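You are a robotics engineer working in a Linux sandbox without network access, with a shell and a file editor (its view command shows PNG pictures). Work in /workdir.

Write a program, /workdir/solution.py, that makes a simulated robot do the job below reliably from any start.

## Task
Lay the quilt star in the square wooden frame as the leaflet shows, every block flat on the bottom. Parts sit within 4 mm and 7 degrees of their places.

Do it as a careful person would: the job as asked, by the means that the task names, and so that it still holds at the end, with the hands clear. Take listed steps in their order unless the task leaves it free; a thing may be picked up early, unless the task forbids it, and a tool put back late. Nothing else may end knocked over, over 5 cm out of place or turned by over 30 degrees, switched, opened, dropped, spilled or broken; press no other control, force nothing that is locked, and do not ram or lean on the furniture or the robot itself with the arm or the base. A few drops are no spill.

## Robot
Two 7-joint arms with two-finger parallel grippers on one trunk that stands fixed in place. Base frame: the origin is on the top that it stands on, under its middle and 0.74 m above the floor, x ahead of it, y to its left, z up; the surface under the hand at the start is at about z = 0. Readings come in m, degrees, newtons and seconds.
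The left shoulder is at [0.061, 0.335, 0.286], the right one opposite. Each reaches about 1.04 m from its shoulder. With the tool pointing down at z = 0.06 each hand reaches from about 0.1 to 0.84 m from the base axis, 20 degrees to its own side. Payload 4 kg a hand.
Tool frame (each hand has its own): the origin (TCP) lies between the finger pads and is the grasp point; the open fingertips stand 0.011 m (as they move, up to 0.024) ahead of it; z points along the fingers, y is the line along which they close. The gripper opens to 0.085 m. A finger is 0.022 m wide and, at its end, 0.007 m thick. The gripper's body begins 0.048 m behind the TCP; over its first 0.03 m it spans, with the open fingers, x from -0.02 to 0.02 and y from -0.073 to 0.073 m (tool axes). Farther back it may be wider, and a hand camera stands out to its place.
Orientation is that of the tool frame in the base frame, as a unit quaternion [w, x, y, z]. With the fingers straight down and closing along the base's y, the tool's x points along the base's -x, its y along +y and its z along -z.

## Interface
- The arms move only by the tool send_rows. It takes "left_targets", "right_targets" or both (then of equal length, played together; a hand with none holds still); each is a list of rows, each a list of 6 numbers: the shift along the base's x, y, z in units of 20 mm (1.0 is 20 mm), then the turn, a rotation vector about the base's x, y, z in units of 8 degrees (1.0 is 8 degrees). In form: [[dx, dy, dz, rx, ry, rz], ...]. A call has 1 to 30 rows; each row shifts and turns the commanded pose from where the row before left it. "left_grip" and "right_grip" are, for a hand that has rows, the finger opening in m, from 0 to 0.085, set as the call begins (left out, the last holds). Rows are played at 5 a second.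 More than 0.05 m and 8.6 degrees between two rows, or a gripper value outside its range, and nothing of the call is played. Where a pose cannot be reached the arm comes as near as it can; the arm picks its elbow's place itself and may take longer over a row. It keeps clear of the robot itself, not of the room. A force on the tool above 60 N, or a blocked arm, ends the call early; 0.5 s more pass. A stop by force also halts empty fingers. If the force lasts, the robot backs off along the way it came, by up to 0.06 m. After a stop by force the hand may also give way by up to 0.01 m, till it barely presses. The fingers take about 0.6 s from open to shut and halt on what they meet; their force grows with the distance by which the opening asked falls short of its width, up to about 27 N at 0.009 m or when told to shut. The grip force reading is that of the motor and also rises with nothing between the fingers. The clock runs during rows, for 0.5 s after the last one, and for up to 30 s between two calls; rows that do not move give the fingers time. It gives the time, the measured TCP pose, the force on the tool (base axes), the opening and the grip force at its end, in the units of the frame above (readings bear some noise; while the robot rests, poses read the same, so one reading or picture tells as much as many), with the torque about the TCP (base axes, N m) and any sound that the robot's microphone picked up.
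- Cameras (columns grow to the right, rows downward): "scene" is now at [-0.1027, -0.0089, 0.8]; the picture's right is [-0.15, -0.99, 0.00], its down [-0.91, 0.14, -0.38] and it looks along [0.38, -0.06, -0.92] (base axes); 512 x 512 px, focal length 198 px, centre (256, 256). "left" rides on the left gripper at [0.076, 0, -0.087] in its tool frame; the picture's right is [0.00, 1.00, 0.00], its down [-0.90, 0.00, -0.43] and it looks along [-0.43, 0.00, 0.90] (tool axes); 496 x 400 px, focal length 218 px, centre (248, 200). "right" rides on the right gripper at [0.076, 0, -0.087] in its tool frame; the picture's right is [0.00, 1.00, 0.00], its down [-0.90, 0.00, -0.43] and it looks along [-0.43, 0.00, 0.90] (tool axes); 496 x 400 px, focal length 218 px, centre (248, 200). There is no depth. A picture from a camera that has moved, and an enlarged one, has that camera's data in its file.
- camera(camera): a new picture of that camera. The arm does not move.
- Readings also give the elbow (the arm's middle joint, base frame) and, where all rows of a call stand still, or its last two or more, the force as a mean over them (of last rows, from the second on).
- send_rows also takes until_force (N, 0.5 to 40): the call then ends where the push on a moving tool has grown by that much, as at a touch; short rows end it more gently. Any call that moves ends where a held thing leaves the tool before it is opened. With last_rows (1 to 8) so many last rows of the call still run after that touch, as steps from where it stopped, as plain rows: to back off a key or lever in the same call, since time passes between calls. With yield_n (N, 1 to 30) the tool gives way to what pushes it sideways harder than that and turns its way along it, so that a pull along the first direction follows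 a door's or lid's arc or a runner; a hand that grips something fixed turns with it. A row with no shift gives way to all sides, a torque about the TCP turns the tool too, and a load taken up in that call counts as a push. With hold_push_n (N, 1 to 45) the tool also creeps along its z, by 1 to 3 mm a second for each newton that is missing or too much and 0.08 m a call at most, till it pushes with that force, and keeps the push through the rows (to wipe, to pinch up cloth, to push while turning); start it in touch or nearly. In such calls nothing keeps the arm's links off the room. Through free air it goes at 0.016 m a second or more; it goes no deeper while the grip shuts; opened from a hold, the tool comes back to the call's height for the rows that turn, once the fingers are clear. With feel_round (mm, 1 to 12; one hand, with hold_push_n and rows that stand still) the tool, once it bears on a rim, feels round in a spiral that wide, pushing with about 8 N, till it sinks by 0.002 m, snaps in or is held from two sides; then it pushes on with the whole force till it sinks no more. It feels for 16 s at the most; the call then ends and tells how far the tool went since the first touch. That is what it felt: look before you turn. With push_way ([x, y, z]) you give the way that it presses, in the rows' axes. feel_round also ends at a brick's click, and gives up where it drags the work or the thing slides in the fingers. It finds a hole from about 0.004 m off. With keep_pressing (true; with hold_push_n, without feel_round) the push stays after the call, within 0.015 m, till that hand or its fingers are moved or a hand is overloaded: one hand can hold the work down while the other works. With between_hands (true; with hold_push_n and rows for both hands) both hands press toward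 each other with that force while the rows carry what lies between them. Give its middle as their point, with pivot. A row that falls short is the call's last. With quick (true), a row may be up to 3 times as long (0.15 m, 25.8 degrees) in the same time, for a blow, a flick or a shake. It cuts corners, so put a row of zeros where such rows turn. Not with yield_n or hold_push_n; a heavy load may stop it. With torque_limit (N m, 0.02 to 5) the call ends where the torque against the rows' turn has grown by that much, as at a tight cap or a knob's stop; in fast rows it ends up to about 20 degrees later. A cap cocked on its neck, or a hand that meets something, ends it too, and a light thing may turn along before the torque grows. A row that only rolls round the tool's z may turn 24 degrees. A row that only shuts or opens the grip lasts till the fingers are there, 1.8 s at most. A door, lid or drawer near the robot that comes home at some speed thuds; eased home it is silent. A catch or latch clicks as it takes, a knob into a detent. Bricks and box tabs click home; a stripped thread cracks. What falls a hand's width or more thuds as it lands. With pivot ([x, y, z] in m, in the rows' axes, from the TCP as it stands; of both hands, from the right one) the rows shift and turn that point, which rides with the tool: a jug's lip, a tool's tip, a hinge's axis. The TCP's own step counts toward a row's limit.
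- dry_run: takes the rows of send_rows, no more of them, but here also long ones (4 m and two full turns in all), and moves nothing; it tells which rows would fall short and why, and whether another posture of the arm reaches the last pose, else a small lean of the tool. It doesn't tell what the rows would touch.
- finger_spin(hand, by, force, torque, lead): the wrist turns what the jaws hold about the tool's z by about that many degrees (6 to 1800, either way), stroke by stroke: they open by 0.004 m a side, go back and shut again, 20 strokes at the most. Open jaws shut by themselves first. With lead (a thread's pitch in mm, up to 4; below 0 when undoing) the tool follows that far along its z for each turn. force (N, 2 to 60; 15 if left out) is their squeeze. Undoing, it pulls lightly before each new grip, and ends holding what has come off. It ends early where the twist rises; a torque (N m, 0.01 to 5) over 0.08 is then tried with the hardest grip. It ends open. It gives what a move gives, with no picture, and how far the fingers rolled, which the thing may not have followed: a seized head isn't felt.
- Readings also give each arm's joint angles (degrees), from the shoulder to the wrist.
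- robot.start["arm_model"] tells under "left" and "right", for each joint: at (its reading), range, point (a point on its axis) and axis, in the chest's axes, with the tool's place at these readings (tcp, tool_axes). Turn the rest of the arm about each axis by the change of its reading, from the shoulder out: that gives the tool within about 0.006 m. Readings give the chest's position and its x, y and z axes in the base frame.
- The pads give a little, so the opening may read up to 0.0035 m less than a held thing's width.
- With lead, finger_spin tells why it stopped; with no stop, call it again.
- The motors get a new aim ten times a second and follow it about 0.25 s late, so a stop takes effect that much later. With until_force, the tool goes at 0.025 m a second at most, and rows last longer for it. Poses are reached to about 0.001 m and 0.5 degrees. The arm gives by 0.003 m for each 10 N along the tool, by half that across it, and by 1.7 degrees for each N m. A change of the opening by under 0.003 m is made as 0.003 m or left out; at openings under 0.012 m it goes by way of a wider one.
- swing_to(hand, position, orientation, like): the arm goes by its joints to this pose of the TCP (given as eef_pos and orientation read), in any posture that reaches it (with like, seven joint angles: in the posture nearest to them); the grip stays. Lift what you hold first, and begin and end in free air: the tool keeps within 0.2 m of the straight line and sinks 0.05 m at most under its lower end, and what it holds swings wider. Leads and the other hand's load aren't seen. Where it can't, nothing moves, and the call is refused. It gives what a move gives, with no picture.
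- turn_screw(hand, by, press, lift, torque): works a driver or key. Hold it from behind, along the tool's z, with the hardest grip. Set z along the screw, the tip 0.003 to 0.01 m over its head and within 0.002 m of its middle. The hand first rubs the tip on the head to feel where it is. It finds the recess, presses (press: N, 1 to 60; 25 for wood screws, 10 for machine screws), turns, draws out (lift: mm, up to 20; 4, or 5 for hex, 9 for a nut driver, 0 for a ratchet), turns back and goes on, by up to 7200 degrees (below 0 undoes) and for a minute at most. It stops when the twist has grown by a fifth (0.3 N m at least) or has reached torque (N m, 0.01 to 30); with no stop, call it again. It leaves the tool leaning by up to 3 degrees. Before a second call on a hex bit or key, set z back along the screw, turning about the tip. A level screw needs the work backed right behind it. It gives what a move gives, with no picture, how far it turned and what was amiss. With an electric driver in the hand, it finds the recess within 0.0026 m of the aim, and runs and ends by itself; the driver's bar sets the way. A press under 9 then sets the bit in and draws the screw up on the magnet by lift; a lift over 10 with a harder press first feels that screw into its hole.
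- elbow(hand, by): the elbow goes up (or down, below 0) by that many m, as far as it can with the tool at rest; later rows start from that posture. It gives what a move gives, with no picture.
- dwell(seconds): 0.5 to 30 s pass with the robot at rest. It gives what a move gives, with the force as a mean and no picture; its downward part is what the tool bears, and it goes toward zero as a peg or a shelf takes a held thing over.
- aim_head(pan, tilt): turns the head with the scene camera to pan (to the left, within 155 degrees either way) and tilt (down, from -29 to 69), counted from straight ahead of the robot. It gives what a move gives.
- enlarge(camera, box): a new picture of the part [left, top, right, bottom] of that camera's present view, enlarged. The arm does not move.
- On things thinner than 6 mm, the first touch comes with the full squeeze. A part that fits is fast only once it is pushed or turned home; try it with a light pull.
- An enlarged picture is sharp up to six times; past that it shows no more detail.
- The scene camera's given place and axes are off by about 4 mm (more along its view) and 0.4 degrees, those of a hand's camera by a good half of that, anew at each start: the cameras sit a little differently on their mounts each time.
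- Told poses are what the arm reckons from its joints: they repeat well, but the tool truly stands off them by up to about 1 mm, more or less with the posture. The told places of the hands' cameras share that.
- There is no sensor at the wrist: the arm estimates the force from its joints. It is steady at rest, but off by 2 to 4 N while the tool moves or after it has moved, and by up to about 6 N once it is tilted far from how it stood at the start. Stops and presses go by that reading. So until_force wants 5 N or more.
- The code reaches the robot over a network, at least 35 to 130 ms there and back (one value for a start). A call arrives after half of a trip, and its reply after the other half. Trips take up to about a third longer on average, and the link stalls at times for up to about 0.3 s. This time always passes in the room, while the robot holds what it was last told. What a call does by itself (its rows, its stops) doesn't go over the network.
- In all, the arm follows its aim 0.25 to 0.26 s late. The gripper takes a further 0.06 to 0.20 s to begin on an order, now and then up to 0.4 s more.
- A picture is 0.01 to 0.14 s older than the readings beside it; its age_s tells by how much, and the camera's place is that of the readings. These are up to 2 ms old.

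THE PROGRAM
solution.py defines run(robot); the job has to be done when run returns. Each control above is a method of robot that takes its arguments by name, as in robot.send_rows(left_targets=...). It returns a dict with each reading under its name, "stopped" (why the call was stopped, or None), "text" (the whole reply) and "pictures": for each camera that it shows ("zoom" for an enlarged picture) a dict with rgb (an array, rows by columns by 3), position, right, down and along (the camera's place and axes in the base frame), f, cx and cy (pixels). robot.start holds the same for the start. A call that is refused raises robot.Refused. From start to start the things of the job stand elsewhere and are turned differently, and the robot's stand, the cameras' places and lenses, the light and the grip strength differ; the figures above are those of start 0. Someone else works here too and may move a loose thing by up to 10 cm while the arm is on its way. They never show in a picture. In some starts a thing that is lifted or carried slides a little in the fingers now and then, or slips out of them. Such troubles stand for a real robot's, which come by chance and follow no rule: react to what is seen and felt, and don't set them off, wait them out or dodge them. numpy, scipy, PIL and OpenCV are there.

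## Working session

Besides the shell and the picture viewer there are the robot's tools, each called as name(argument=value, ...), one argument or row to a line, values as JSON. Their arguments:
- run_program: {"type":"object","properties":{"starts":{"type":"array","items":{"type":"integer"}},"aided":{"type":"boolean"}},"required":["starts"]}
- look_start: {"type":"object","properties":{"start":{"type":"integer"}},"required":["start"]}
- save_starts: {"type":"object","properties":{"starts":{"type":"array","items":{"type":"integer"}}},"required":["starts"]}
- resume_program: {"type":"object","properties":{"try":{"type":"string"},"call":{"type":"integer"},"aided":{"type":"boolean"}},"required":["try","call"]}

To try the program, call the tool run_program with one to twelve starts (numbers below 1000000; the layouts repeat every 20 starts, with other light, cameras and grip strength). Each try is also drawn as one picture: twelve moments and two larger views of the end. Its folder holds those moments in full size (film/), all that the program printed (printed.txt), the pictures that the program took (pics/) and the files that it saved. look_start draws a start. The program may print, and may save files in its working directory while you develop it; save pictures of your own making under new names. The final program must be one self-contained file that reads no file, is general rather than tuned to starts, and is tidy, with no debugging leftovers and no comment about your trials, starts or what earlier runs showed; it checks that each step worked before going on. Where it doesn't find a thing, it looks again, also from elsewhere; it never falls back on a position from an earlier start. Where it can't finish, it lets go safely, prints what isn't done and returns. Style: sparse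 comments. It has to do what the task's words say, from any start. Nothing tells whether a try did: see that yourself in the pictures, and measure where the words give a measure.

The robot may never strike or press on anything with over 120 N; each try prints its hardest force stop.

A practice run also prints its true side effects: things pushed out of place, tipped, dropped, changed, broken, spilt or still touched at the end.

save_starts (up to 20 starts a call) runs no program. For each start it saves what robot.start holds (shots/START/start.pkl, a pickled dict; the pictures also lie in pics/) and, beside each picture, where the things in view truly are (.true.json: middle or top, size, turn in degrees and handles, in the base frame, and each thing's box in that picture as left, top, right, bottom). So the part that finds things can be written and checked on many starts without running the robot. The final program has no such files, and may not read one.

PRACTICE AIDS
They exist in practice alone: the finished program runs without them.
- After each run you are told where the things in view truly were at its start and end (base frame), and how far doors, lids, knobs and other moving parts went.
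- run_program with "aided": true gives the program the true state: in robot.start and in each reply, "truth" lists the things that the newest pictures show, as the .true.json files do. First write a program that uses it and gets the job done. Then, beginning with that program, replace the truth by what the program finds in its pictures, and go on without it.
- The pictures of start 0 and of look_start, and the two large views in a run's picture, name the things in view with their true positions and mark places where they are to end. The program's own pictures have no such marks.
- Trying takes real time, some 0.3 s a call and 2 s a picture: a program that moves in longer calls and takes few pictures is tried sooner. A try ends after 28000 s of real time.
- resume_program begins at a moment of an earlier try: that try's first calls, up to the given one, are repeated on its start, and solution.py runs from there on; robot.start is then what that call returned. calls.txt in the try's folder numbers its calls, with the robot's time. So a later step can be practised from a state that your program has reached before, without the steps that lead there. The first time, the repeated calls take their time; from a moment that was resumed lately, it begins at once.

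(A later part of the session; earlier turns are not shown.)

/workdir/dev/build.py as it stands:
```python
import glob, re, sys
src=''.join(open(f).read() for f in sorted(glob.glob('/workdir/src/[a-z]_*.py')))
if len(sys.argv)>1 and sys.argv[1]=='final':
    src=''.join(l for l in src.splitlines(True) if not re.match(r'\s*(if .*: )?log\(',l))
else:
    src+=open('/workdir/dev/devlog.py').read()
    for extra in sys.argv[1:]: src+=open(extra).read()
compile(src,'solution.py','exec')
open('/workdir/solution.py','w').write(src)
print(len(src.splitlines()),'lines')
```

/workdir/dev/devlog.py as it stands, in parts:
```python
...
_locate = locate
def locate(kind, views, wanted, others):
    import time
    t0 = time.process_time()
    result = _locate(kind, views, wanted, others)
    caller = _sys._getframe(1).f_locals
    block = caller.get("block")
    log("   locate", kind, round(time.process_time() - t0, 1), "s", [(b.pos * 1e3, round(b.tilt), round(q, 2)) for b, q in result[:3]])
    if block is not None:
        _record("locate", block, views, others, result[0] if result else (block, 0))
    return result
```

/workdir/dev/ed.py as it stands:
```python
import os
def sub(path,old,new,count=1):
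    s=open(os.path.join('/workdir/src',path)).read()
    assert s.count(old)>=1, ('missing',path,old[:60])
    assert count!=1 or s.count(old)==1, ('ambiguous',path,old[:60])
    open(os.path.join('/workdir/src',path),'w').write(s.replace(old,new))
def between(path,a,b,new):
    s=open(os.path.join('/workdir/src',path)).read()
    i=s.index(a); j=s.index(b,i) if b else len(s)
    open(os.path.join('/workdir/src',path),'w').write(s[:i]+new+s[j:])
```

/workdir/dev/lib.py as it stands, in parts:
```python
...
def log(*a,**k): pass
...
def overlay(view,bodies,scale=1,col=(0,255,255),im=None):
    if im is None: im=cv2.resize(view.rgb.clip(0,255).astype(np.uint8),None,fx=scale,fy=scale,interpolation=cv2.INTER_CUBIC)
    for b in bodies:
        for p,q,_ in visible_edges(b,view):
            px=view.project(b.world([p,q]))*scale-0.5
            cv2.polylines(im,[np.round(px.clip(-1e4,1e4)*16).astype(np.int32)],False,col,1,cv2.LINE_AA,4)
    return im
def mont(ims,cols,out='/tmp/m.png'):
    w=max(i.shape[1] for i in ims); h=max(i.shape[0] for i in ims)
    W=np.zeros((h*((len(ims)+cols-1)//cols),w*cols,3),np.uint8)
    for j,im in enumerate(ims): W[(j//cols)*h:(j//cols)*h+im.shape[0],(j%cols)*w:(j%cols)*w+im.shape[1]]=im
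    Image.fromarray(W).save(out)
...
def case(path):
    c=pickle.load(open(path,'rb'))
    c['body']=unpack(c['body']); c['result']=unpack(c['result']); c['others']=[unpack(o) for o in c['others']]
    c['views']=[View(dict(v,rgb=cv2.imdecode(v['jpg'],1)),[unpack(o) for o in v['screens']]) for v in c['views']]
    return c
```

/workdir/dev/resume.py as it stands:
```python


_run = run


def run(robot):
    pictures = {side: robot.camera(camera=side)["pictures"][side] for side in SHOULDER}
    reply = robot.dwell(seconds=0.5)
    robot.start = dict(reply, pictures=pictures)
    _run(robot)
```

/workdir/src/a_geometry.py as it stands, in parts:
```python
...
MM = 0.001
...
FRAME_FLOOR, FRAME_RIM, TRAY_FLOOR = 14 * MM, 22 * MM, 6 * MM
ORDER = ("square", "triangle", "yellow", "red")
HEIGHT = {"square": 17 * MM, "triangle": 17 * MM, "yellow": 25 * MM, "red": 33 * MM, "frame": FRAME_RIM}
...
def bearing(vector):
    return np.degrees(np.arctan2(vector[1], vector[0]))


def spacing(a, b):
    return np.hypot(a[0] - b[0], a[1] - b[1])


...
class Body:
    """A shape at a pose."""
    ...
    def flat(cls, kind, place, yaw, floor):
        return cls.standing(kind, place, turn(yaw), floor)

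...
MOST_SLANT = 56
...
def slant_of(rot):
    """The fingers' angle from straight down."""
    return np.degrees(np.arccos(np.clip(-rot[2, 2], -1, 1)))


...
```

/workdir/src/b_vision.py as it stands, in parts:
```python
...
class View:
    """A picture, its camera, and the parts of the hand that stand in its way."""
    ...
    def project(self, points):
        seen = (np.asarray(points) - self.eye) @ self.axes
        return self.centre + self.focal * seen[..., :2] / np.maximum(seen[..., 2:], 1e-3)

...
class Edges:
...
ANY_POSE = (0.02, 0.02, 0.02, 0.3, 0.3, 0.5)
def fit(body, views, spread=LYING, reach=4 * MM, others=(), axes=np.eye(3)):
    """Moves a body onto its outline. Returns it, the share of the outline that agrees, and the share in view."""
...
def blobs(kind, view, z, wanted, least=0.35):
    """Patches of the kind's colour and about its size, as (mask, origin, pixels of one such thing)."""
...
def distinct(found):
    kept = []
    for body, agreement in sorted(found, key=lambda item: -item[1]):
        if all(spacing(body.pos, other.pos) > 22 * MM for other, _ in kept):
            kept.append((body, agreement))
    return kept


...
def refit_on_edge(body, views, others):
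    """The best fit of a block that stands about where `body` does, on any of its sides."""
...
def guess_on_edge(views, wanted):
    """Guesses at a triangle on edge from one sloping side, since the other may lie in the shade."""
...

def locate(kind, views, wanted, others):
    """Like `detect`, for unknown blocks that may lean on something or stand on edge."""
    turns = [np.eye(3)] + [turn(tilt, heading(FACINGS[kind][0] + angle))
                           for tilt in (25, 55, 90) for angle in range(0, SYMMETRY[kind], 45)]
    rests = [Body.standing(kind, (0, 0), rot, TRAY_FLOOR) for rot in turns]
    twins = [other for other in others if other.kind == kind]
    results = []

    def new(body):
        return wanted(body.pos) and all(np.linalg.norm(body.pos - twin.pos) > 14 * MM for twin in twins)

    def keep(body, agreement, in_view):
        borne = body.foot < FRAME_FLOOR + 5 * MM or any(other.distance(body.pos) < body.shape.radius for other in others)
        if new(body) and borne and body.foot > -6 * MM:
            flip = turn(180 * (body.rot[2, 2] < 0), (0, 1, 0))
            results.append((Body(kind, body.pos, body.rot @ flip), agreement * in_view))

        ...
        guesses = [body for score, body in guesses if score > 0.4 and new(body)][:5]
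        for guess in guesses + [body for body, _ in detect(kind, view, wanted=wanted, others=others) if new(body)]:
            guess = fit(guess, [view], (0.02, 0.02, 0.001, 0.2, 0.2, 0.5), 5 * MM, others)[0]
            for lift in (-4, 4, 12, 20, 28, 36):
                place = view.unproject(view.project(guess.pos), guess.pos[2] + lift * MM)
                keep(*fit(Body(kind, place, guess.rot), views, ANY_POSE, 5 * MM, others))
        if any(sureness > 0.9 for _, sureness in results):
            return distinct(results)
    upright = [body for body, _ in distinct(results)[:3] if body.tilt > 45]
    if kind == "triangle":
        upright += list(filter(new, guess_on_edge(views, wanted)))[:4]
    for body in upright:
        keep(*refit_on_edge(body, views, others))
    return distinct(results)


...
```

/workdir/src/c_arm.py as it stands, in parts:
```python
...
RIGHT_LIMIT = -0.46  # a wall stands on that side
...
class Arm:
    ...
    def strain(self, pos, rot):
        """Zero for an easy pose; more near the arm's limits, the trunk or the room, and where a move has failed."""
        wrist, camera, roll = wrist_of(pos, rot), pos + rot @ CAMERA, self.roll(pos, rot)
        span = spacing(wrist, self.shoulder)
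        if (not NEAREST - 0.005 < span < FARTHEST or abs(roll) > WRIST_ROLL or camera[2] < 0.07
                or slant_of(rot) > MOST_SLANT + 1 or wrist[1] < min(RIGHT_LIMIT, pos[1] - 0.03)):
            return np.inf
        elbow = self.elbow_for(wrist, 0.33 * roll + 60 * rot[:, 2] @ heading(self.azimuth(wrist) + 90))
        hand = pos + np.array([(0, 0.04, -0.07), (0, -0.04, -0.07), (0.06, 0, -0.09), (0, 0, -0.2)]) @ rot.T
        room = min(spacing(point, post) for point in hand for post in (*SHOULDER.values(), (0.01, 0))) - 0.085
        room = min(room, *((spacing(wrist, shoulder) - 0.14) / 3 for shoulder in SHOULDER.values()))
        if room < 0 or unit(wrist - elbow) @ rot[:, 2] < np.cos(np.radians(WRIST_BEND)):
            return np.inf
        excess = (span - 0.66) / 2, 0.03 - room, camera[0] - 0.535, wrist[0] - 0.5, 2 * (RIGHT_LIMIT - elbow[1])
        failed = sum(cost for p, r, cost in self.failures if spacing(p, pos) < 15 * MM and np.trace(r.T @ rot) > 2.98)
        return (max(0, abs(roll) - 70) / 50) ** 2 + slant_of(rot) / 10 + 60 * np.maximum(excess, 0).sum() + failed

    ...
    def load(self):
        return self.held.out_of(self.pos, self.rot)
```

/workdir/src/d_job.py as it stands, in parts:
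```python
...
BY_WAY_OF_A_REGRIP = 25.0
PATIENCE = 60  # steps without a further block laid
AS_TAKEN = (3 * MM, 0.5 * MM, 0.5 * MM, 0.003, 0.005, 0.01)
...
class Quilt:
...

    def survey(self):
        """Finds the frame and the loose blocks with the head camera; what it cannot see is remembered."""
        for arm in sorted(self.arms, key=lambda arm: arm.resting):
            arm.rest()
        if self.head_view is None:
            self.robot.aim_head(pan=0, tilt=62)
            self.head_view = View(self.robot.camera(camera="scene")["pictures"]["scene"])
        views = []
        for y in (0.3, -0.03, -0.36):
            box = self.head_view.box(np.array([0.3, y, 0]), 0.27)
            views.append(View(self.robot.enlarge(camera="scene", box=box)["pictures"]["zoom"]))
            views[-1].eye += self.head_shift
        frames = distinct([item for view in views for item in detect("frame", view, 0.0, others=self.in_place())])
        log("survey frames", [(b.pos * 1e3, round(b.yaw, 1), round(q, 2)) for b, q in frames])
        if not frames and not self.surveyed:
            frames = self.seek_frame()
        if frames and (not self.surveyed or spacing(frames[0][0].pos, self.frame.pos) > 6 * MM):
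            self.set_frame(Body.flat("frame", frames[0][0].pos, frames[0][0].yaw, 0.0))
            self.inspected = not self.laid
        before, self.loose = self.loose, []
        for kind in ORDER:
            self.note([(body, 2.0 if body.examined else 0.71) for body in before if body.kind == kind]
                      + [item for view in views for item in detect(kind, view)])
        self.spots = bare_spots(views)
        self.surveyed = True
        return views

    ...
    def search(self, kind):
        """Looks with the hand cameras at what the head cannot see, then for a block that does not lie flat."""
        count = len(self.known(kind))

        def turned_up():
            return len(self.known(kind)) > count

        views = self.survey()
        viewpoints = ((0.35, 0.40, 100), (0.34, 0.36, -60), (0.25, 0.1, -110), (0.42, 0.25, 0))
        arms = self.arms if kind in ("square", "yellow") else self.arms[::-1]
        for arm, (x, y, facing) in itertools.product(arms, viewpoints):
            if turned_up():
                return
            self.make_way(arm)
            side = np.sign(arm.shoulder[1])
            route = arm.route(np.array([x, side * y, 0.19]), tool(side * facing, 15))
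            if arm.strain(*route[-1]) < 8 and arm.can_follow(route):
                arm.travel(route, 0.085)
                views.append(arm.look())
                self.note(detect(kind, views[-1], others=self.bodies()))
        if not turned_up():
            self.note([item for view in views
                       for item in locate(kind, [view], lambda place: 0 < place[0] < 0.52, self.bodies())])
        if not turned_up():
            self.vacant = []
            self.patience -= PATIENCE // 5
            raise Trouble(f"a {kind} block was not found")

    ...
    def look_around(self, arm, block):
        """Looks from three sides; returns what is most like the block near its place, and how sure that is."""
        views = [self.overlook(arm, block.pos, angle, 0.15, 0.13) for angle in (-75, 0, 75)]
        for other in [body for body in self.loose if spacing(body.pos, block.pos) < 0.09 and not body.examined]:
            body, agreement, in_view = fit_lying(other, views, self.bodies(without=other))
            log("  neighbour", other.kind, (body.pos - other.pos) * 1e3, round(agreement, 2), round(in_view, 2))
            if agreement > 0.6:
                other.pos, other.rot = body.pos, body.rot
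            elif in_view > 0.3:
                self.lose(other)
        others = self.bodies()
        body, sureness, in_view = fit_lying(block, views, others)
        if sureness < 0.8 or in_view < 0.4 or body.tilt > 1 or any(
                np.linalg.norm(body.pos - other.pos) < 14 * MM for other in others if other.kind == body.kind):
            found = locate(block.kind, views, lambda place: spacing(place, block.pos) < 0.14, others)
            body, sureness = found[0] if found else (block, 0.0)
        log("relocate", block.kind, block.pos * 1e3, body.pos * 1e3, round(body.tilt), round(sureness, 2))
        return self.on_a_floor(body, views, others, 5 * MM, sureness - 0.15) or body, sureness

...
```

```bash
cd /workdir && grep -n "DROP\|TROUBLE\|^take\|^relocate\|^aside\|   case\|   locate\|noted tri" runs/017_start23/log.txt | awk -F: '$1>640 && $1<850' | cut -c1-175; cat > /tmp/t.py <<'E'
import sys,time; sys.path.insert(0,'/workdir/dev')
from lib import *
fs=sorted(glob.glob('/workdir/runs/017_start23/case_*locate_triangle*'))
print([f[-28:] for f in fs[-8:]])
ims=[]
for f in fs[-2:]:
    c=case(f); r=c['result']
    ims+=[overlay(v,[r]) for v in c['views']]
mont(ims,3)
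E
python3 /tmp/t.py
```

```text
695:TROUBLE a block does not go in
700:aside [254.0 0.0 14.5] -177 tilt 0
706:take left [254.1 2.0 11.0] 4 slant 0 cost 0 open 0.04182
759:   locate triangle 23.4 s (([434.6 518.9 34.8],56,0.43),([476.8 285.7 23.7],88,0.4),([120.0 499.1 30.2],76,0.38))
760:   locate triangle 28.9 s (([337.9 -59.0 59.7],62,1),([477.6 -66.5 38.0],68,0.64),([407.8 -114.0 48.2],42,0.48))
761:   locate triangle 22.9 s (([403.6 -112.6 55.2],44,0.44),([433.7 -619.7 20.3],87,0.37),([261.2 -377.0 20.1],84,0.35))
762:   locate triangle 20.4 s (([451.5 -569.8 15.5],87,0.21),([335.6 -500.6 15.9],89,0.2),([331.2 -532.8 35.6],86,0.13))
763:   locate triangle 17.8 s (([481.9 -63.5 42.1],70,0.5),([358.9 -84.9 59.6],46,0.4),([363.1 -40.5 13.1],81,0.33))
764:   locate triangle 33.1 s (([424.4 503.4 31.9],21,0.82),([388.4 315.2 24.6],11,0.69),([138.5 473.1 14.2],90,0))
765:   locate triangle 17.9 s (([490.4 294.4 49.2],88,0.6),([410.6 284.3 31.5],88,0.43),([212.4 181.5 14.2],90,0))
766:   noted triangle [424.4 503.4 31.9] 28.8 0.82
770:   locate triangle 22.7 s (([380.9 505.0 23.3],67,0.47),([377.6 473.3 31.7],72,0.42),([401.1 452.5 30.7],40,0.4))
771:   case case_026_locate_triangle_47.pkl
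772:relocate triangle [424.4 503.4 31.9] [380.9 505.0 23.3] 67 0.47
776:   locate triangle 35.7 s (([402.8 494.8 43.7],90,0.42),([417.8 460.4 41.8],65,0.39),([424.8 493.8 23.0],87,0.35))
777:   case case_027_locate_triangle_42.pkl
778:relocate triangle [380.9 505.0 23.3] [402.8 494.8 43.7] 90 0.42
794:   locate triangle 28 s (([474.8 288.4 28.4],90,0.43),([436.5 521.1 31.9],56,0.39),([103.8 387.8 24.9],88,0.35))
795:   locate triangle 38.8 s (([339.2 -59.1 57.5],62,1),([405.0 -113.2 53.1],43,0.49),([462.7 -62.9 58.8],60,0.4))
796:   locate triangle 22.5 s (([391.5 -372.8 19.7],89,0.34),([434.9 -387.9 18.2],87,0.33),([365.6 -345.9 13.1],83,0.26))
797:   locate triangle 25.2 s (([399.4 -240.4 11.5],87,0.35),([421.0 -220.2 17.7],88,0.3),([292.6 -204.0 11.2],90,0.25))
798:   locate triangle 19.7 s (([482.2 -60.6 39.3],68,0.53),([433.3 -235.3 14.7],86,0.48),([363.4 -41.5 13.7],81,0.3))
799:   locate triangle 20.6 s (([425.8 508.0 27.5],38,0.82),([392.0 311.8 18.6],82,0.57),([81.9 354.1 21.0],82,0.19))
800:   locate triangle 12.8 s (([412.5 300.9 28.5],88,0.45),([300.2 196.9 12.8],86,0.37),([125.9 523.3 17.9],90,0))
801:TROUBLE a triangle block was not found
817:   locate triangle 23.6 s (([348.8 285.2 17.9],86,0.48),([441.3 525.8 25.0],56,0.45),([137.6 354.1 14.9],89,0.32))
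818:   locate triangle 38.1 s (([339.5 -59.2 56.9],62,1),([498.8 -193.5 15.9],88,0.91),([470.0 -183.7 50.2],69,0.51))
819:   locate triangle 28.2 s (([267.6 -361.8 16.9],86,0.35),([291.6 -360.3 24.4],88,0.35),([415.6 -564.7 16.4],84,0.29))
820:   locate triangle 22.8 s (([453.2 -551.5 21.8],89,0.35),([424.1 -220.1 17.3],89,0.3),([431.2 -243.5 31.0],89,0.26))
821:   locate triangle 16.6 s (([480.2 -51.8 41.8],90,0.51),([442.9 -239.2 37.4],88,0.37),([406.7 -232.7 16.0],89,0.36))
822:   locate triangle 32.6 s (([426.7 507.3 29.1],33,0.81),([63.6 238.8 29.6],77,0.19),([161.3 248.9 15.7],55,0))
823:   locate triangle 19.1 s (([399.1 298.8 24.7],85,0.42),([373.7 282.6 29.9],87,0.41),([287.2 126.4 16.9],89,0.33))
824:   noted triangle [498.8 -193.5 15.9] 105.2 0.91
829:   locate triangle 41.2 s (([584.9 -123.3 33.3],88,0.41),([578.2 -245.9 47.8],78,0.39),([428.9 -129.1 54.2],86,0.37))
830:   case case_028_locate_triangle_41.pkl
831:relocate triangle [498.8 -193.5 15.9] [584.9 -123.3 33.3] 88 0.41
833:   locate triangle 19.6 s (([604.3 -152.7 8.7],90,0.6),([642.8 -195.9 31.7],53,0.54),([656.6 -102.2 34.2],84,0.38))
834:   case case_029_locate_triangle_60.pkl
835:relocate triangle [584.9 -123.3 33.3] [604.3 -152.7 8.7] 90 0.6
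840:   noted triangle [604.3 -152.7 8.7] -178.9 2
849:take left [604.3 -152.7 8.7] 181 slant 15 cost 5.8 open 0.027
['e_019_locate_triangle_52.pkl', 'e_021_locate_triangle_84.pkl', 'e_023_locate_triangle_81.pkl', 'e_025_locate_triangle_91.pkl', 'e_026_locate_triangle_47.pkl', 'e_027_locate_triangle_42.pkl', 'e_028_locate_triangle_41.pkl', 'e_029_locate_triangle_60.pkl']
```

View /tmp/m.png

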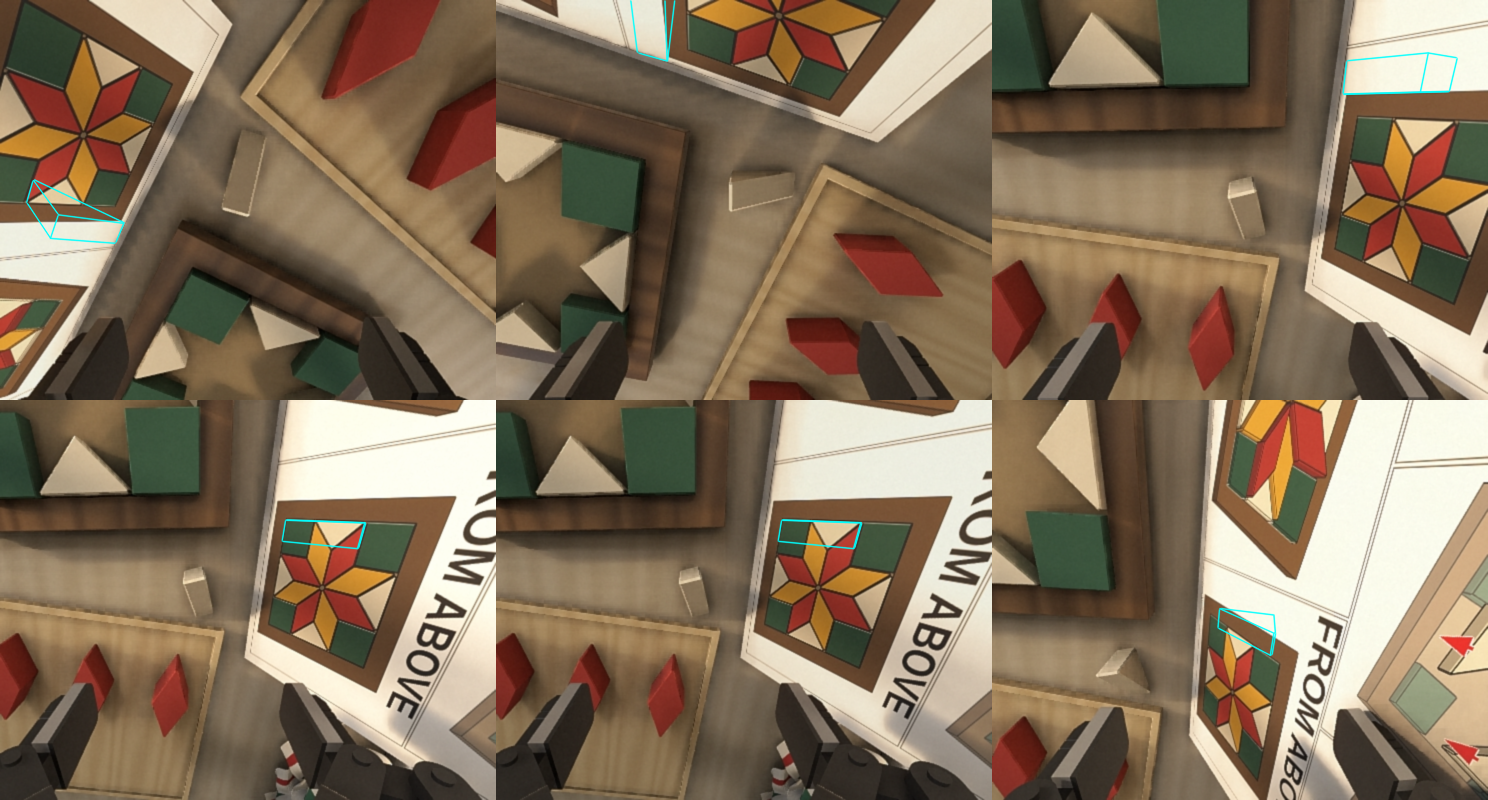

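```bash
cd /workdir && sed -n '640,758p' runs/017_start23/log.txt | grep -v "noted\|   seen\|elbow" | sed 's/stopped in row \([0-9]*\).*changed by.*/touch\1/; s/ j7 [-0-9.]* el \[[^]]*\]//' | cut -c1-135 | tail -75
```

```text
  frame [0.3 0.9 0.1] 0.25 0.85 0.43
  go l 1088 aim [417.5 5.2 71.3] err [0.7 2.5 -1.0] [0.2 -0.2 0.2] F (-0.6,-1.6,-0.9) gap 0.032  
  go l 1089 aim [417.4 6.0 65.8] err [0.3 2.2 -1.1] [0.2 -0.2 0.2] F (0.9,-1.5,-1.7) gap 0.032  
    miss [-0.3 -2.3 1.1 -0.2]
  go l 1090 aim [417.2 3.9 66.9] err [0.5 1.8 -0.8] [0.2 -0.2 0.4] F (0.8,-0.4,-1.5) gap 0.032  
    miss [-0.3 0.2 -0.3 -0.2]
  go l 1091 aim [417.3 1.4 57.9] err [0.6 1.6 -1.0] [0.2 -0.2 0.4] F (1.7,-0.8,-1.3) gap 0.032  
    miss [-0.4 0.4 -0.1 -0.2]
  go l 1092 aim [417.0 1.7 57.8] err [-0.3 2.4 -0.8] [0.2 -0.2 0.1] F (2.2,-0.9,-1) gap 0.032  
    miss [0.8 -0.7 -0.2 0.2]
  go l 1093 aim [417.7 1.1 57.7] err [0.8 1.4 -1.3] [0.2 -0.2 0.5] F (1,-0.9,-1.4) gap 0.032  
    miss [-1.0 0.9 0.4 -0.3]
  go l 1094 aim [416.8 1.9 58.1] err [0.7 1.8 -0.6] [0.2 -0.2 0.2] F (1.6,-0.9,-1.3) gap 0.032  
    miss [0.0 -0.3 -0.7 0.2]
  go l 1095 aim [416.7 3.6 50.6] err [0.3 1.3 -1.6] [-0.1 -0.2 0.1] F (0.7,-3.9,-0.3) gap 0.032  
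    miss [0.4 0.3 0.3 0.3]
  go l 1096 aim [417.1 3.9 50.9] err [0.4 1.5 -0.2] [0.4 -0.2 0.1] F (-1,-4.2,0.4) gap 0.032  
    miss [-0.1 -0.4 -1.3 0.0]
  go l 1097 aim [417.0 3.5 49.7] err [0.9 1.6 -0.9] [0.4 -0.3 0.2] F (0.5,-3.3,1.9) gap 0.032  
    miss [-0.5 -0.1 0.6 -0.1]
  go l 1098 aim [416.6 3.5 50.2] err [0.4 1.3 -1.3] [0.4 -0.3 0.2] F (1.1,-2.8,0.8) gap 0.032  
    miss [0.4 0.2 0.5 -0.1]
  go l 1099 aim [416.6 3.5 44.7] err [0.5 1.3 4.2] [0.4 -0.2 0.3] F (-1.5,-0.5,11) gap 0.032  
  down [-0.2 0.3 2.5] 0.19 False
  go l 1101 aim [416.6 3.5 73.4] err [0.1 2.1 -0.9] [0.2 -0.2 0.4] F (1.1,-2.4,-1.5) gap 0.032  
FAIL left [415.7 2.0 73.4] 3 a block does not go in
TROUBLE a block does not go in
  go l 1102 aim [416.6 3.5 73.4] err [0.1 2.1 -1.1] [0.2 -0.1 0.4] F (1.2,-2.5,-1.6) gap 0.032  
  held [-0.1 -0.2 0.0] [-0.0 0.0 0.2] 0.82
  SLID? [-0.7 -0.0 0.3] [-1.7 3.0 -0.1] 0.9
  places 120 1012 79 1.396
aside [254.0 0.0 14.5] -177 tilt 0
  go l 1106 aim [255.7 0.4 52.2] err [-0.0 2.0 -1.2] [0.4 0.0 0.4] F (0.8,-0.7,-0.1) gap 0.032  
  go l 1108 aim [255.7 0.4 26.2] err [0.1 1.8 8.6] [0.4 -0.1 0.4] F (0.6,-1,-0.4) gap 0.032 touch8
  go l 1109 aim [255.8 2.2 34.8] err [0.0 0.0 0.0] [0.0 0.0 0.0] F (0.6,-1.1,-0.6) gap 0.0397  
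  go l 1110 aim [259.6 1.8 58.5] err [0.3 0.4 0.1] [0.0 -0.0 -0.0] F (-0.8,-0.3,-1.8) gap 0.0397  
choose triangle [254.1 2.0 11.0] -176 0 ((0,0.7))
take left [254.1 2.0 11.0] 4 slant 0 cost 0 open 0.04182
  go l 1113 aim [254.1 2.0 69.7] err [0.4 0.6 -0.7] [-0.0 0.2 -0.1] F (0.7,-0.5,0.1) gap 0.0422  
  look [-2.0 -0.4 -2.9] 1.6 foot -0.4 0.97 1
  go l 1115 aim [194.3 -1.9 89.7] err [0.2 -0.1 0.1] [-0.1 0.1 -0.2] F (1.1,-0.7,0) gap 0.0422  
  second look foot 0.1 0.97
  go l 1118 aim [252.4 1.7 47.3] err [0.2 0.7 -0.4] [-0.0 0.3 -0.5] F (0.1,-0.7,-0.1) gap 0.0422  
  go l 1119 aim [252.2 1.1 34.4] err [0.2 0.4 -0.5] [-0.0 0.3 -0.5] F (-0.1,-1.3,0.3) gap 0.0422  
  go l 1120 aim [252.2 1.1 34.4] err [0.4 0.5 -0.4] [-0.0 0.2 0.0] F (0.1,-0.8,0.1) gap 0.0317  
lay triangle 0 (((0,-0.25),20),((-2.5,0),10),((0,0),3))
  go l 1125 aim [482.3 -54.8 73.1] err [0.8 -0.5 -0.3] [-0.1 -0.1 -0.1] F (-0.4,-0.9,0.2) gap 0.0317  
  held [1.2 0.9 -0.3] [-0.0 -0.1 -0.0] 0.96
  frame [-0.3 0.9 0.4] 0.11 0.85 0.27
  go l 1126 aim [482.9 -52.6 73.1] err [0.5 -0.0 -0.2] [-0.0 -0.1 -0.2] F (-1.7,-0.3,-0.6) gap 0.0317  
  go l 1127 aim [482.9 -52.6 67.6] err [0.0 -0.0 -0.7] [-0.1 0.0 -0.2] F (-0.5,-0.4,-1.4) gap 0.0317  
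    miss [-0.0 0.1 0.7 0.2]
  go l 1129 aim [480.3 -52.5 58.6] err [0.5 -0.5 -0.5] [-0.0 -0.1 -0.2] F (1.3,-0.3,-0.4) gap 0.0317  
    miss [-0.5 0.5 0.5 0.2]
  go l 1129 aim [479.9 -52.0 59.1] err [0.8 0.1 -0.9] [-0.1 0.0 -0.3] F (0.9,-0.8,-1.1) gap 0.0317  
    miss [-0.4 -0.5 0.4 0.2]
  go l 1130 aim [479.6 -52.5 59.5] err [0.1 -0.4 -0.1] [-0.0 -0.1 -0.5] F (0.2,-1,-2) gap 0.0317  
    miss [0.6 0.4 -0.8 0.2]
  go l 1131 aim [480.1 -52.1 58.8] err [0.7 -0.5 -0.8] [-0.1 0.0 -0.1] F (0.1,-1.5,-1.3) gap 0.0317  
    miss [-0.5 0.2 0.6 -0.3]
  go l 1132 aim [482.6 -52.0 51.3] err [-0.1 -0.3 -0.3] [-0.0 0.1 -0.1] F (-2.4,-1.1,0) gap 0.0317  
    miss [0.4 -0.0 0.1 -0.4]
  go l 1135 aim [482.6 -52.0 45.8] err [-0.1 -0.7 2.4] [0.1 0.0 -0.1] F (-2.1,-0.8,0.3) gap 0.0317 touch5
  down [-0.4 -0.3 0.1] 0.31 False
  go l 1136 aim [482.5 -52.7 48.2] err [0.8 0.6 0.0] [0.0 0.0 0.1] F (-0.4,-0.8,-1.2) gap 0.0384  
  go l 1138 aim [482.5 -52.7 72.2] err [0.8 0.4 0.4] [-0.2 -0.0 0.1] F (-0.3,-0.8,-2.2) gap 0.0384  
  go l 1140 aim [417.7 -32.3 160.0] err [0.1 1.1 -0.1] [-0.2 -0.0 -0.1] F (1.9,-1.4,-2) gap 0.0384  
  frame [0.2 0.4 0.1] 0.1 0.99 0.36
  go l 1144 aim [210.0 620.0 180.0] err [0.9 1.2 0.5] [-0.3 -0.0 0.0] F (0.7,-0.6,-1.5) gap 0.0384  
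survey frames (([418.4 -57.1 8.6],3.8,0.76))
  go r 1157 aim [350.0 -400.0 190.0] err [-2.6 0.7 -0.1] [0.1 0.1 0.2] F (-0.7,1.7,0.4) gap 0.0851  
  go r 1163 aim [420.0 -250.0 190.0] err [-2.0 0.0 -0.2] [-0.3 0.3 0.2] F (-0.4,2.8,0.4) gap 0.0851  
  go r 1168 aim [490.0 -430.0 170.0] err [-1.8 0.8 0.1] [0.1 0.1 0.3] F (-0.6,1.8,-0.7) gap 0.0851  
  go l 1170 aim [350.0 400.0 190.0] err [0.5 0.1 0.8] [0.0 -0.0 0.1] F (0.3,0.5,-1.5) gap 0.0851  
  go l 1177 aim [420.0 250.0 190.0] err [0.8 0.6 1.2] [-0.1 0.2 -0.1] F (0.3,1,-0.5) gap 0.0851  
```

```bash
cd /workdir && sed -n '380,641p' runs/017_start23/log.txt | grep "DROP\|TROUBLE\|^take\|^relocate\|^aside\|^lay\|  down\|  held\|SLID\|PUSHED\|weak\|  loose\|noted tri\|^survey\|check\|  look" | cut -c1-120 | tail -58; grep -n "  seen" runs/017_start23/log.txt | awk -F: '$1<620' | tail -6 | cut -c1-60
```

```text
relocate triangle [371.5 455.9 19.5] [402.7 501.1 12.4] 5 0.4
survey frames (([418.9 -60.6 8.2],3.1,0.77))
   noted triangle [227.2 -420.0 11.6] 135.3 0.91
   noted triangle [392.1 309.4 11.1] -45.5 0.71
take left [392.1 309.4 11.1] -46 slant 0 cost 0 open 0.04182
  look [-4.6 -9.7 1.0] 1.3 foot 3.6 0.31 1
relocate triangle [392.1 309.4 11.1] [461.2 303.9 8.2] 83 0.36
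survey frames (([418.7 -60.6 8.5],3.1,0.78))
   noted triangle [227.4 -420.1 11.4] 135.2 0.93
TROUBLE a triangle block was not found
survey frames (([419.4 -60.6 7.9],3.1,0.78))
   noted triangle [227.4 -420.2 11.4] 135.3 0.93
take left [227.4 -420.2 11.4] -90 slant 30 cost 9.5 open 0.05364
  look [-2.0 -0.2 7.0] -0.3 foot 9.9 1 1
aside [230.0 -156.0 14.5] 105 tilt 0
take left [229.2 -155.8 8.5] -75 slant 0 cost 0 open 0.04182
  look [-0.2 -1.0 0.0] -0.7 foot 0 0.99 1
lay triangle 0 (((0,0),20),((-2.5,0),10),((0,0),3))
DROP triangle [432.0 -78.2 90.5]
TROUBLE test drop
relocate triangle [430.9 -77.4 14.5] [416.7 -129.1 42.5] 83 0.44
relocate triangle [416.7 -129.1 42.5] [359.4 -76.1 64.1] 87 0.52
survey frames (([418.8 -60.6 8.4],3.1,0.83))
   noted triangle [269.4 -134.0 11.6] -73.2 1
take right [269.4 -134.0 11.6] 107 slant 0 cost 0.7 open 0.04182
  look [0.5 -0.4 -1.7] -0.5 foot 1.4 0.96 1
lay triangle 1 (((0,0),20),((-2.5,-0),10),((0,0),3))
DROP triangle [416.0 1.1 88.8]
TROUBLE test drop
relocate triangle [415.7 1.4 14.5] [436.1 -45.5 30.0] 89 0.84
relocate triangle [436.1 -45.5 30.0] [436.2 -45.5 31.2] 89 0.81
  loose triangle [436.2 -45.5 31.2] -88 tilt 89 foot 14.9
survey frames (([418.7 -60.6 8.6],3.1,0.78))
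   noted triangle [436.2 -45.5 31.2] -88.1 2
take left [436.2 -45.5 31.2] -88 slant 1 cost 0.8 open 0.027
  check [1.0 0.4 0.0] -0.3 0.72 1
aside [218.0 0.0 21.7] -148 tilt 34
relocate triangle [216.5 -0.2 16.7] [219.7 -4.8 8.8] 10 0.91
  loose triangle [219.7 -4.8 8.8] -146 tilt 10 foot -2
take left [219.7 -4.8 8.8] 33 slant 10 cost 1.2 open 0.04182
  check [0.4 -0.3 0.0] 0.2 0.65 1
lay triangle 1 (((0,0),20),((-2.5,-0),10),((0,0),3))
  held [0.5 0.5 -0.1] [-0.1 0.3 -0.7] 0.58
  SLID? [1.0 0.9 -1.9] [-1.2 8.7 0.8] 0.75
  down [-2.9 -0.6 5.6] -0.01 True
  held [0.5 0.2 -0.0] [-0.1 0.1 0.1] 0.75
  SLID? [0.2 0.3 0.1] [-1.4 -0.0 0.3] 0.78
  down [0.2 0.6 2.9] -0.06 False
593:   seen (square,0) [-0.1 -1.6] 0.6
594:   seen (square,3) [-0.6 -0.4] -0.2
595:   seen (square,1) [-0.4 -0.3] 0.5
596:   seen (square,2) [-1.0 -0.1] 0
597:   seen (triangle,2) [0.5 0.9] 0.1
598:   seen (triangle,3) [-1.3 -0.1] 0.3
```

```bash
cd /workdir && python3 - <<'E'
import sys; sys.path.insert(0,'dev')
from ed import *
sub('b_vision.py','def locate(kind, views, wanted, others):','def locate(kind, views, wanted, others, hints=()):')
sub('b_vision.py','''    upright = [body for body, _ in distinct(results)[:3] if body.tilt > 45]
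''','''    for hint in hints:
        keep(*fit(hint, views, ANY_POSE, 5 * MM, others))
    upright = [body for body in [*hints, *(body for body, _ in distinct(results)[:3])] if body.tilt > 45]
''')
sub('b_vision.py','''        return wanted(body.pos) and all(np.linalg.norm(body.pos - twin.pos) > 14 * MM for twin in twins)
''','''        return (wanted(body.pos) and body.pos[0] < FAR_EDGE
                and all(np.linalg.norm(body.pos - twin.pos) > 14 * MM for twin in twins))
''')
sub('a_geometry.py','''ORDER = (''','''FAR_EDGE = 0.53  # the leaflet stands beyond it
ORDER = (''')
sub('d_job.py','''            found = locate(block.kind, views, lambda place: spacing(place, block.pos) < 0.14, others)
''','''            found = locate(block.kind, views, lambda place: spacing(place, block.pos) < 0.14, others, [block])
''')
sub('d_job.py','PATIENCE = 60 ','PATIENCE = 100 ')
sub('c_arm.py','''                or slant_of(rot) > MOST_SLANT + 1 or wrist[1] < min(RIGHT_LIMIT, pos[1] - 0.03)):''','''                or slant_of(rot) > MOST_SLANT + 1 or wrist[1] < min(RIGHT_LIMIT, pos[1] - 0.03)
                or pos[0] > FAR_EDGE + 0.02 + 0.2 * pos[2]):''')
s=open('dev/devlog.py').read()
s=s.replace('def locate(kind, views, wanted, others):','def locate(kind, views, wanted, others, hints=()):').replace('_locate(kind, views, wanted, others)','_locate(kind, views, wanted, others, hints)')
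open('dev/devlog.py','w').write(s)
E
cat > /tmp/t.py <<'E'
import sys,time; sys.path.insert(0,'/workdir/dev')
from lib import *
for f in sys.argv[1:]:
    c=case(f); b=c['body']
    w=lambda p: spacing(p,b.pos)<0.14
    t=time.time()
    r=locate(b.kind,c['views'],w,c['others'],[b]); print(f[-30:],b.pos.round(3),round(time.time()-t),[(x.pos.round(3).tolist(),round(x.tilt),round(float(q),2)) for x,q in r[:3]])
E
python3 /tmp/t.py runs/017_start23/case_028* ; grep -n "DROP\|^relocate" runs/017_start23/log.txt | head -24 | cut -c1-100; ls runs/017_start23 | grep locate
python3 - <<'E'
import json,glob
for s in range(20):
    T=json.load(open(f'/workdir/shots/{s}/pics/000_scene.true.json'))['things']
    print(s,max(t['centre'][0] for t in T if 'block' in t['name']),[ (t['name'],t['centre'][0]) for t in T if 'leaf' in t['name'] or 'frame' in t['name']],end=' | ')
E
```

```text
ase_028_locate_triangle_41.pkl [ 0.499 -0.194  0.016] 43 [([0.503, -0.197, 0.012], 89, 0.87), ([0.424, -0.129, 0.043], 52, 0.46), ([0.401, -0.12, 0.012], 55, 0.33)]
39:DROP square [458.6 37.7 92.0]
49:relocate square [458.7 37.7 14.5] [457.6 67.4 17.9] 23 0.97
205:DROP triangle [405.6 -215.0 89.5]
216:relocate triangle [405.3 -214.3 14.5] [417.4 -247.0 17.2] 14 0.89
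329:DROP triangle [475.1 -195.3 91.4]
339:relocate triangle [475.6 -196.0 14.5] [585.3 -261.6 15.8] 55 0.49
343:relocate triangle [585.3 -261.6 15.8] [640.8 -190.0 15.0] 89 0.5
374:relocate triangle [426.3 506.9 30.8] [371.5 455.9 19.5] 80 0.5
381:relocate triangle [371.5 455.9 19.5] [402.7 501.1 12.4] 5 0.4
417:relocate triangle [392.1 309.4 11.1] [461.2 303.9 8.2] 83 0.36
482:DROP triangle [432.0 -78.2 90.5]
492:relocate triangle [430.9 -77.4 14.5] [416.7 -129.1 42.5] 83 0.44
499:relocate triangle [416.7 -129.1 42.5] [359.4 -76.1 64.1] 87 0.52
532:DROP triangle [416.0 1.1 88.8]
542:relocate triangle [415.7 1.4 14.5] [436.1 -45.5 30.0] 89 0.84
549:relocate triangle [436.1 -45.5 30.0] [436.2 -45.5 31.2] 89 0.81
589:relocate triangle [216.5 -0.2 16.7] [219.7 -4.8 8.8] 10 0.91
772:relocate triangle [424.4 503.4 31.9] [380.9 505.0 23.3] 67 0.47
778:relocate triangle [380.9 505.0 23.3] [402.8 494.8 43.7] 90 0.42
831:relocate triangle [498.8 -193.5 15.9] [584.9 -123.3 33.3] 88 0.41
835:relocate triangle [584.9 -123.3 33.3] [604.3 -152.7 8.7] 90 0.6
case_002_locate_square_97.pkl
case_004_locate_triangle_89.pkl
case_006_locate_triangle_49.pkl
case_008_locate_triangle_50.pkl
case_010_locate_triangle_50.pkl
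case_012_locate_triangle_40.pkl
case_015_locate_triangle_36.pkl
case_017_locate_triangle_44.pkl
case_019_locate_triangle_52.pkl
case_021_locate_triangle_84.pkl
case_023_locate_triangle_81.pkl
case_025_locate_triangle_91.pkl
case_026_locate_triangle_47.pkl
case_027_locate_triangle_42.pkl
case_028_locate_triangle_41.pkl
case_029_locate_triangle_60.pkl
0 0.44 [('square wooden frame', 0.336)] | 1 0.499 [('square wooden frame', 0.302)] | 2 0.489 [('square wooden frame', 0.328)] | 3 0.489 [('square wooden frame', 0.418)] | 4 0.504 [('square wooden frame', 0.378)] | 5 0.489 [('square wooden frame', 0.345)] | 6 0.489 [('square wooden frame', 0.391)] | 7 0.439 [('square wooden frame', 0.336)] | 8 0.489 [('square wooden frame', 0.414)] | 9 0.489 [('square wooden frame', 0.417)] | 10 0.489 [('square wooden frame', 0.362)] | 11 0.489 [('square wooden frame', 0.408)] | 12 0.489 [('square wooden frame', 0.428)] | 13 0.489 [('square wooden frame', 0.418)] | 14 0.446 [('square wooden frame', 0.363)] | 15 0.489 [('square wooden frame', 0.409)] | 16 0.489 [('square wooden frame', 0.405)] | 17 0.489 [('square wooden frame', 0.389)] | 18 0.489 [('square wooden frame', 0.309)] | 19 0.489 [('square wooden frame', 0.328)] | 
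```

```bash
cd /workdir && python3 /tmp/t.py runs/017_start23/case_006* runs/017_start23/case_017* & cd /workdir && cat > /tmp/t2.py <<'E'
import sys,time; sys.path.insert(0,'/workdir/dev')
from lib import *
import lib
c=case(glob.glob('/workdir/runs/017_start23/case_006*')[0])
P=np.array([0.503,-0.197,0.02])
ims=[]
for v in c['views']:
    p=v.project(P).astype(int)
    L=np.log(v.rgb+6)
    print(p, v.rgb[p[1],p[0]].round(), L[p[1],p[0]].round(2), v.rgb[p[1]-35,p[0]+25].round(), v.rgb[p[1]+35,p[0]-25].round())
    print([(round(float(b.sum()/a),2)) for b,o,a in blobs('triangle',v,0.02,lambda q: spacing(q,P)<0.03,0.15)])
    ims.append(v.rgb.astype(np.uint8)[max(0,p[1]-90):p[1]+90,max(0,p[0]-90):p[0]+90])
mont(ims,3)
E
python3 /tmp/t2.py; wait
```

```text
[206 169] [144. 123.  95.] [5.01 4.86 4.61] [187. 162. 131.] [68. 56. 42.]
[0.29, 0.18, 0.3]
[261 151] [156. 135. 103.] [5.09 4.95 4.69] [130. 111.  89.] [160. 137. 105.]
[0.38, 0.18]
[290 199] [139. 120.  92.] [4.98 4.83 4.58] [124. 106.  84.] [150. 128.  96.]
[0.26, 0.26]
ase_006_locate_triangle_49.pkl [ 0.476 -0.196  0.014] 37 [([0.433, -0.128, 0.054], 89, 0.44), ([0.468, -0.226, 0.031], 89, 0.34), ([0.412, -0.219, 0.024], 89, 0.32)]
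ase_017_locate_triangle_44.pkl [ 0.431 -0.077  0.014] 39 [([0.417, -0.129, 0.043], 83, 0.44), ([0.358, -0.059, 0.044], 59, 0.41), ([0.441, -0.128, 0.036], 84, 0.36)]
```

```bash
cd /workdir && cat > /tmp/t2.py <<'E'
import sys,time; sys.path.insert(0,'/workdir/dev')
from lib import *
c=case(glob.glob('/workdir/runs/017_start23/case_006*')[0]); b=c['body']
P=np.array([0.503,-0.197,0.02])
w=lambda p: spacing(p,b.pos)<0.14 and p[0]<FAR_EDGE
G=guess_on_edge(c['views'],w)
print(len(G),[(i,g.pos.round(3),round(bearing(g.rot[:,0]))) for i,g in enumerate(G) if spacing(g.pos,P)<0.03])
print([g.pos[:2].round(2).tolist() for g in G[:8]])
for g in G:
    if spacing(g.pos,P)<0.03:
        t=time.time(); r=refit_on_edge(g,c['views'],c['others']); print(r[0].pos.round(3),r[1:],time.time()-t)
for g in G[:10]:
    t=time.time(); r=max((fit(Body(g.kind,g.pos+s*g.rot[:,0],g.rot),c['views'],(0.02,0.02,0.003,0,0,0.5),6*MM,c['others']) for s in (0,)),key=lambda r:r[1]*r[2]); print(g.pos.round(3),round(r[1]*r[2],2),round(time.time()-t,1))
E
python3 /tmp/t2.py
```

```text
9 []
[[0.41, -0.12], [0.4, -0.21], [0.45, -0.19], [0.41, -0.14], [0.36, -0.2], [0.54, -0.2], [0.42, -0.19], [0.48, -0.22]]
[ 0.415 -0.117  0.022] 0.15 0.0
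[ 0.403 -0.21   0.022] 0.16 0.0
[ 0.451 -0.195  0.022] 0.09 0.0
[ 0.408 -0.14   0.022] 0.15 0.0
[ 0.356 -0.198  0.022] 0.14 0.0
[ 0.535 -0.201  0.022] 0.12 0.0
[ 0.419 -0.189  0.022] 0.12 0.0
[ 0.484 -0.224  0.022] 0.2 0.0
[ 0.393 -0.19   0.022] 0.17 0.0
```

```bash
cd /workdir && python3 - <<'E'
import sys; sys.path.insert(0,'dev')
from ed import *
sub('d_job.py','''        views = []
        for y in (0.3, -0.03, -0.36):
            box = self.head_view.box(np.array([0.3, y, 0]), 0.27)
            views.append(View(self.robot.enlarge(camera="scene", box=box)["pictures"]["zoom"]))
            views[-1].eye += self.head_shift
''','''        views = [self.head_look(np.array([0.3, y, 0]), 0.27) for y in (0.3, -0.03, -0.36)]
''')
sub('d_job.py','''    def survey(self):''','''    def head_look(self, point, radius):
        view = View(self.robot.enlarge(camera="scene", box=self.head_view.box(point, radius))["pictures"]["zoom"])
        view.eye += self.head_shift
        return view

    def survey(self):''')
sub('d_job.py','''        views = self.survey()
        viewpoints''','''        views = self.survey()
        views += [self.head_look(body.pos, 0.13) for body in self.vacant if body.kind == kind][:2]
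        viewpoints''')
sub('d_job.py','''        views += [self.head_look(body.pos, 0.13) for body in self.vacant if body.kind == kind][:2]
''','''        gone = [body for body in self.vacant if body.kind == kind]
        views += [self.head_look(body.pos, 0.13) for body in gone[:1] + gone[1:][-1:]]
''')
E
sed -n '/def search/,/def frame_lost/p' src/d_job.py; awk '$2>495 && $2<640' runs/017_start23/calls.txt | head -0; sed -n 329,331p runs/017_start23/log.txt | cut -c1-60
```

```text
    def search(self, kind):
        """Looks with the hand cameras at what the head cannot see, then for a block that does not lie flat."""
        count = len(self.known(kind))

        def turned_up():
            return len(self.known(kind)) > count

        views = self.survey()
        gone = [body for body in self.vacant if body.kind == kind]
        views += [self.head_look(body.pos, 0.13) for body in gone[:1] + gone[1:][-1:]]
        viewpoints = ((0.35, 0.40, 100), (0.34, 0.36, -60), (0.25, 0.1, -110), (0.42, 0.25, 0))
        arms = self.arms if kind in ("square", "yellow") else self.arms[::-1]
        for arm, (x, y, facing) in itertools.product(arms, viewpoints):
            if turned_up():
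                return
            self.make_way(arm)
            side = np.sign(arm.shoulder[1])
            route = arm.route(np.array([x, side * y, 0.19]), tool(side * facing, 15))
            if arm.strain(*route[-1]) < 8 and arm.can_follow(route):
                arm.travel(route, 0.085)
                views.append(arm.look())
                self.note(detect(kind, views[-1], others=self.bodies()))
        if not turned_up():
            self.note([item for view in views
                       for item in locate(kind, [view], lambda place: 0 < place[0] < 0.52, self.bodies())])
        if not turned_up():
            self.vacant = []
            self.patience -= PATIENCE // 5
            raise Trouble(f"a {kind} block was not found")

    def frame_lost(self):
DROP triangle [475.1 -195.3 91.4]
  go r 356.4 aim [477.3 -195.1 111.2] err [-1.7 -0.7 -0.4] [
TROUBLE test drop
```

```bash
cd /workdir && python3 - <<'E'
import sys; sys.path.insert(0,'dev')
from ed import *
sub('d_job.py','''        gone = [body for body in self.vacant if body.kind == kind]
        views += [self.head_look(body.pos, 0.13) for body in gone[:1] + gone[1:][-1:]]
''','''        views += [self.head_look(body.pos, 0.13) for body in self.vacant[:3]]
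''')
sub('d_job.py','0 < place[0] < 0.52','0 < place[0] < FAR_EDGE')
E
awk '$2>354 && $2<360' runs/017_start23/calls.txt; cat > dev/resume23.py <<'E'


_step = Quilt.step


def step(self):
    if self.surveyed and not hasattr(self, "hinted"):
        self.hinted = True
        self.lost.insert(0, Body.flat("triangle", (0.4756, -0.196), 0, TRAY_FLOOR))
    _step(self)


Quilt.step = step
E
python3 dev/build.py dev/resume.py dev/resume23.py
```

```text
246 354.3 s send_rows
247 355.6 s send_rows
248 356.4 s send_rows
249 358.0 s send_rows
250 358.2 s dry_run
1763 lines
```

resume_program(
  try="017_start23",
  call=248,
)

```text
start 23: the program ran to its end; ended at 1081 s after 458 calls; force stops 0; side effects: none; picture: runs/018_start23/film.png
truly, at the start (base frame, m): square wooden frame middle [0.418, -0.064, 0.011], turned 93.0 degrees; square block middle [0.172, 0.2, 0.009], turned 130.0 degrees; square block middle [0.255, 0.287, 0.015], turned 105.0 degrees; square block middle [0.413, 0.266, 0.015], turned -89.0 degrees; square block middle [0.489, 0.266, 0.015], turned -92.0 degrees; triangle block middle [0.225, -0.42, 0.015], turned 135.0 degrees; triangle block middle [0.331, -0.369, 0.015], turned -1.0 degrees; triangle block middle [0.396, -0.414, 0.015], turned -95.0 degrees; triangle block middle [0.471, -0.422, 0.015], turned -98.0 degrees; yellow diamond block middle [0.12, 0.084, 0.013], turned -113.0 degrees; yellow diamond block middle [0.337, 0.153, 0.019], turned -93.0 degrees; yellow diamond block middle [0.413, 0.153, 0.019], turned -89.0 degrees; yellow diamond block middle [0.489, 0.153, 0.019], turned -92.0 degrees; red diamond block middle [0.257, -0.282, 0.023], turned -94.0 degrees; red diamond block middle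 [0.333, -0.29, 0.023], turned -99.0 degrees; red diamond block middle [0.408, -0.297, 0.023], turned -95.0 degrees
truly, at the end (base frame, m): square wooden frame middle [0.419, -0.061, 0.011], turned 93.0 degrees; square block middle [0.367, -0.12, 0.023], turned 93.0 degrees; square block middle [0.361, -0.008, 0.023], turned -177.0 degrees; square block middle [0.473, -0.003, 0.023], turned -177.0 degrees; square block middle [0.478, -0.114, 0.023], turned -87.0 degrees; triangle block middle [0.482, -0.056, 0.023], turned 93.0 degrees; triangle block middle [0.356, -0.063, 0.023], turned 93.0 degrees; triangle block middle [0.423, -0.123, 0.023], turned 3.0 degrees; triangle block middle [0.417, 0.002, 0.023], turned -177.0 degrees; yellow diamond block middle [0.402, -0.021, 0.027], turned -65.0 degrees; yellow diamond block middle [0.458, -0.042, 0.027], turned -155.0 degrees; yellow diamond block middle [0.438, -0.099, 0.027], turned -65.0 degrees; yellow diamond block middle [0.38, -0.079, 0.027], turned -155.0 degrees; red diamond block middle [0.461, -0.075, 0.031], turned -20.0 degrees; red diamond block middle [0.38, -0.047, 0.031], turned -20.0 degrees; red diamond block middle [0.434, -0.021, 0.031], turned -110.0 degrees
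The star is laid.
```

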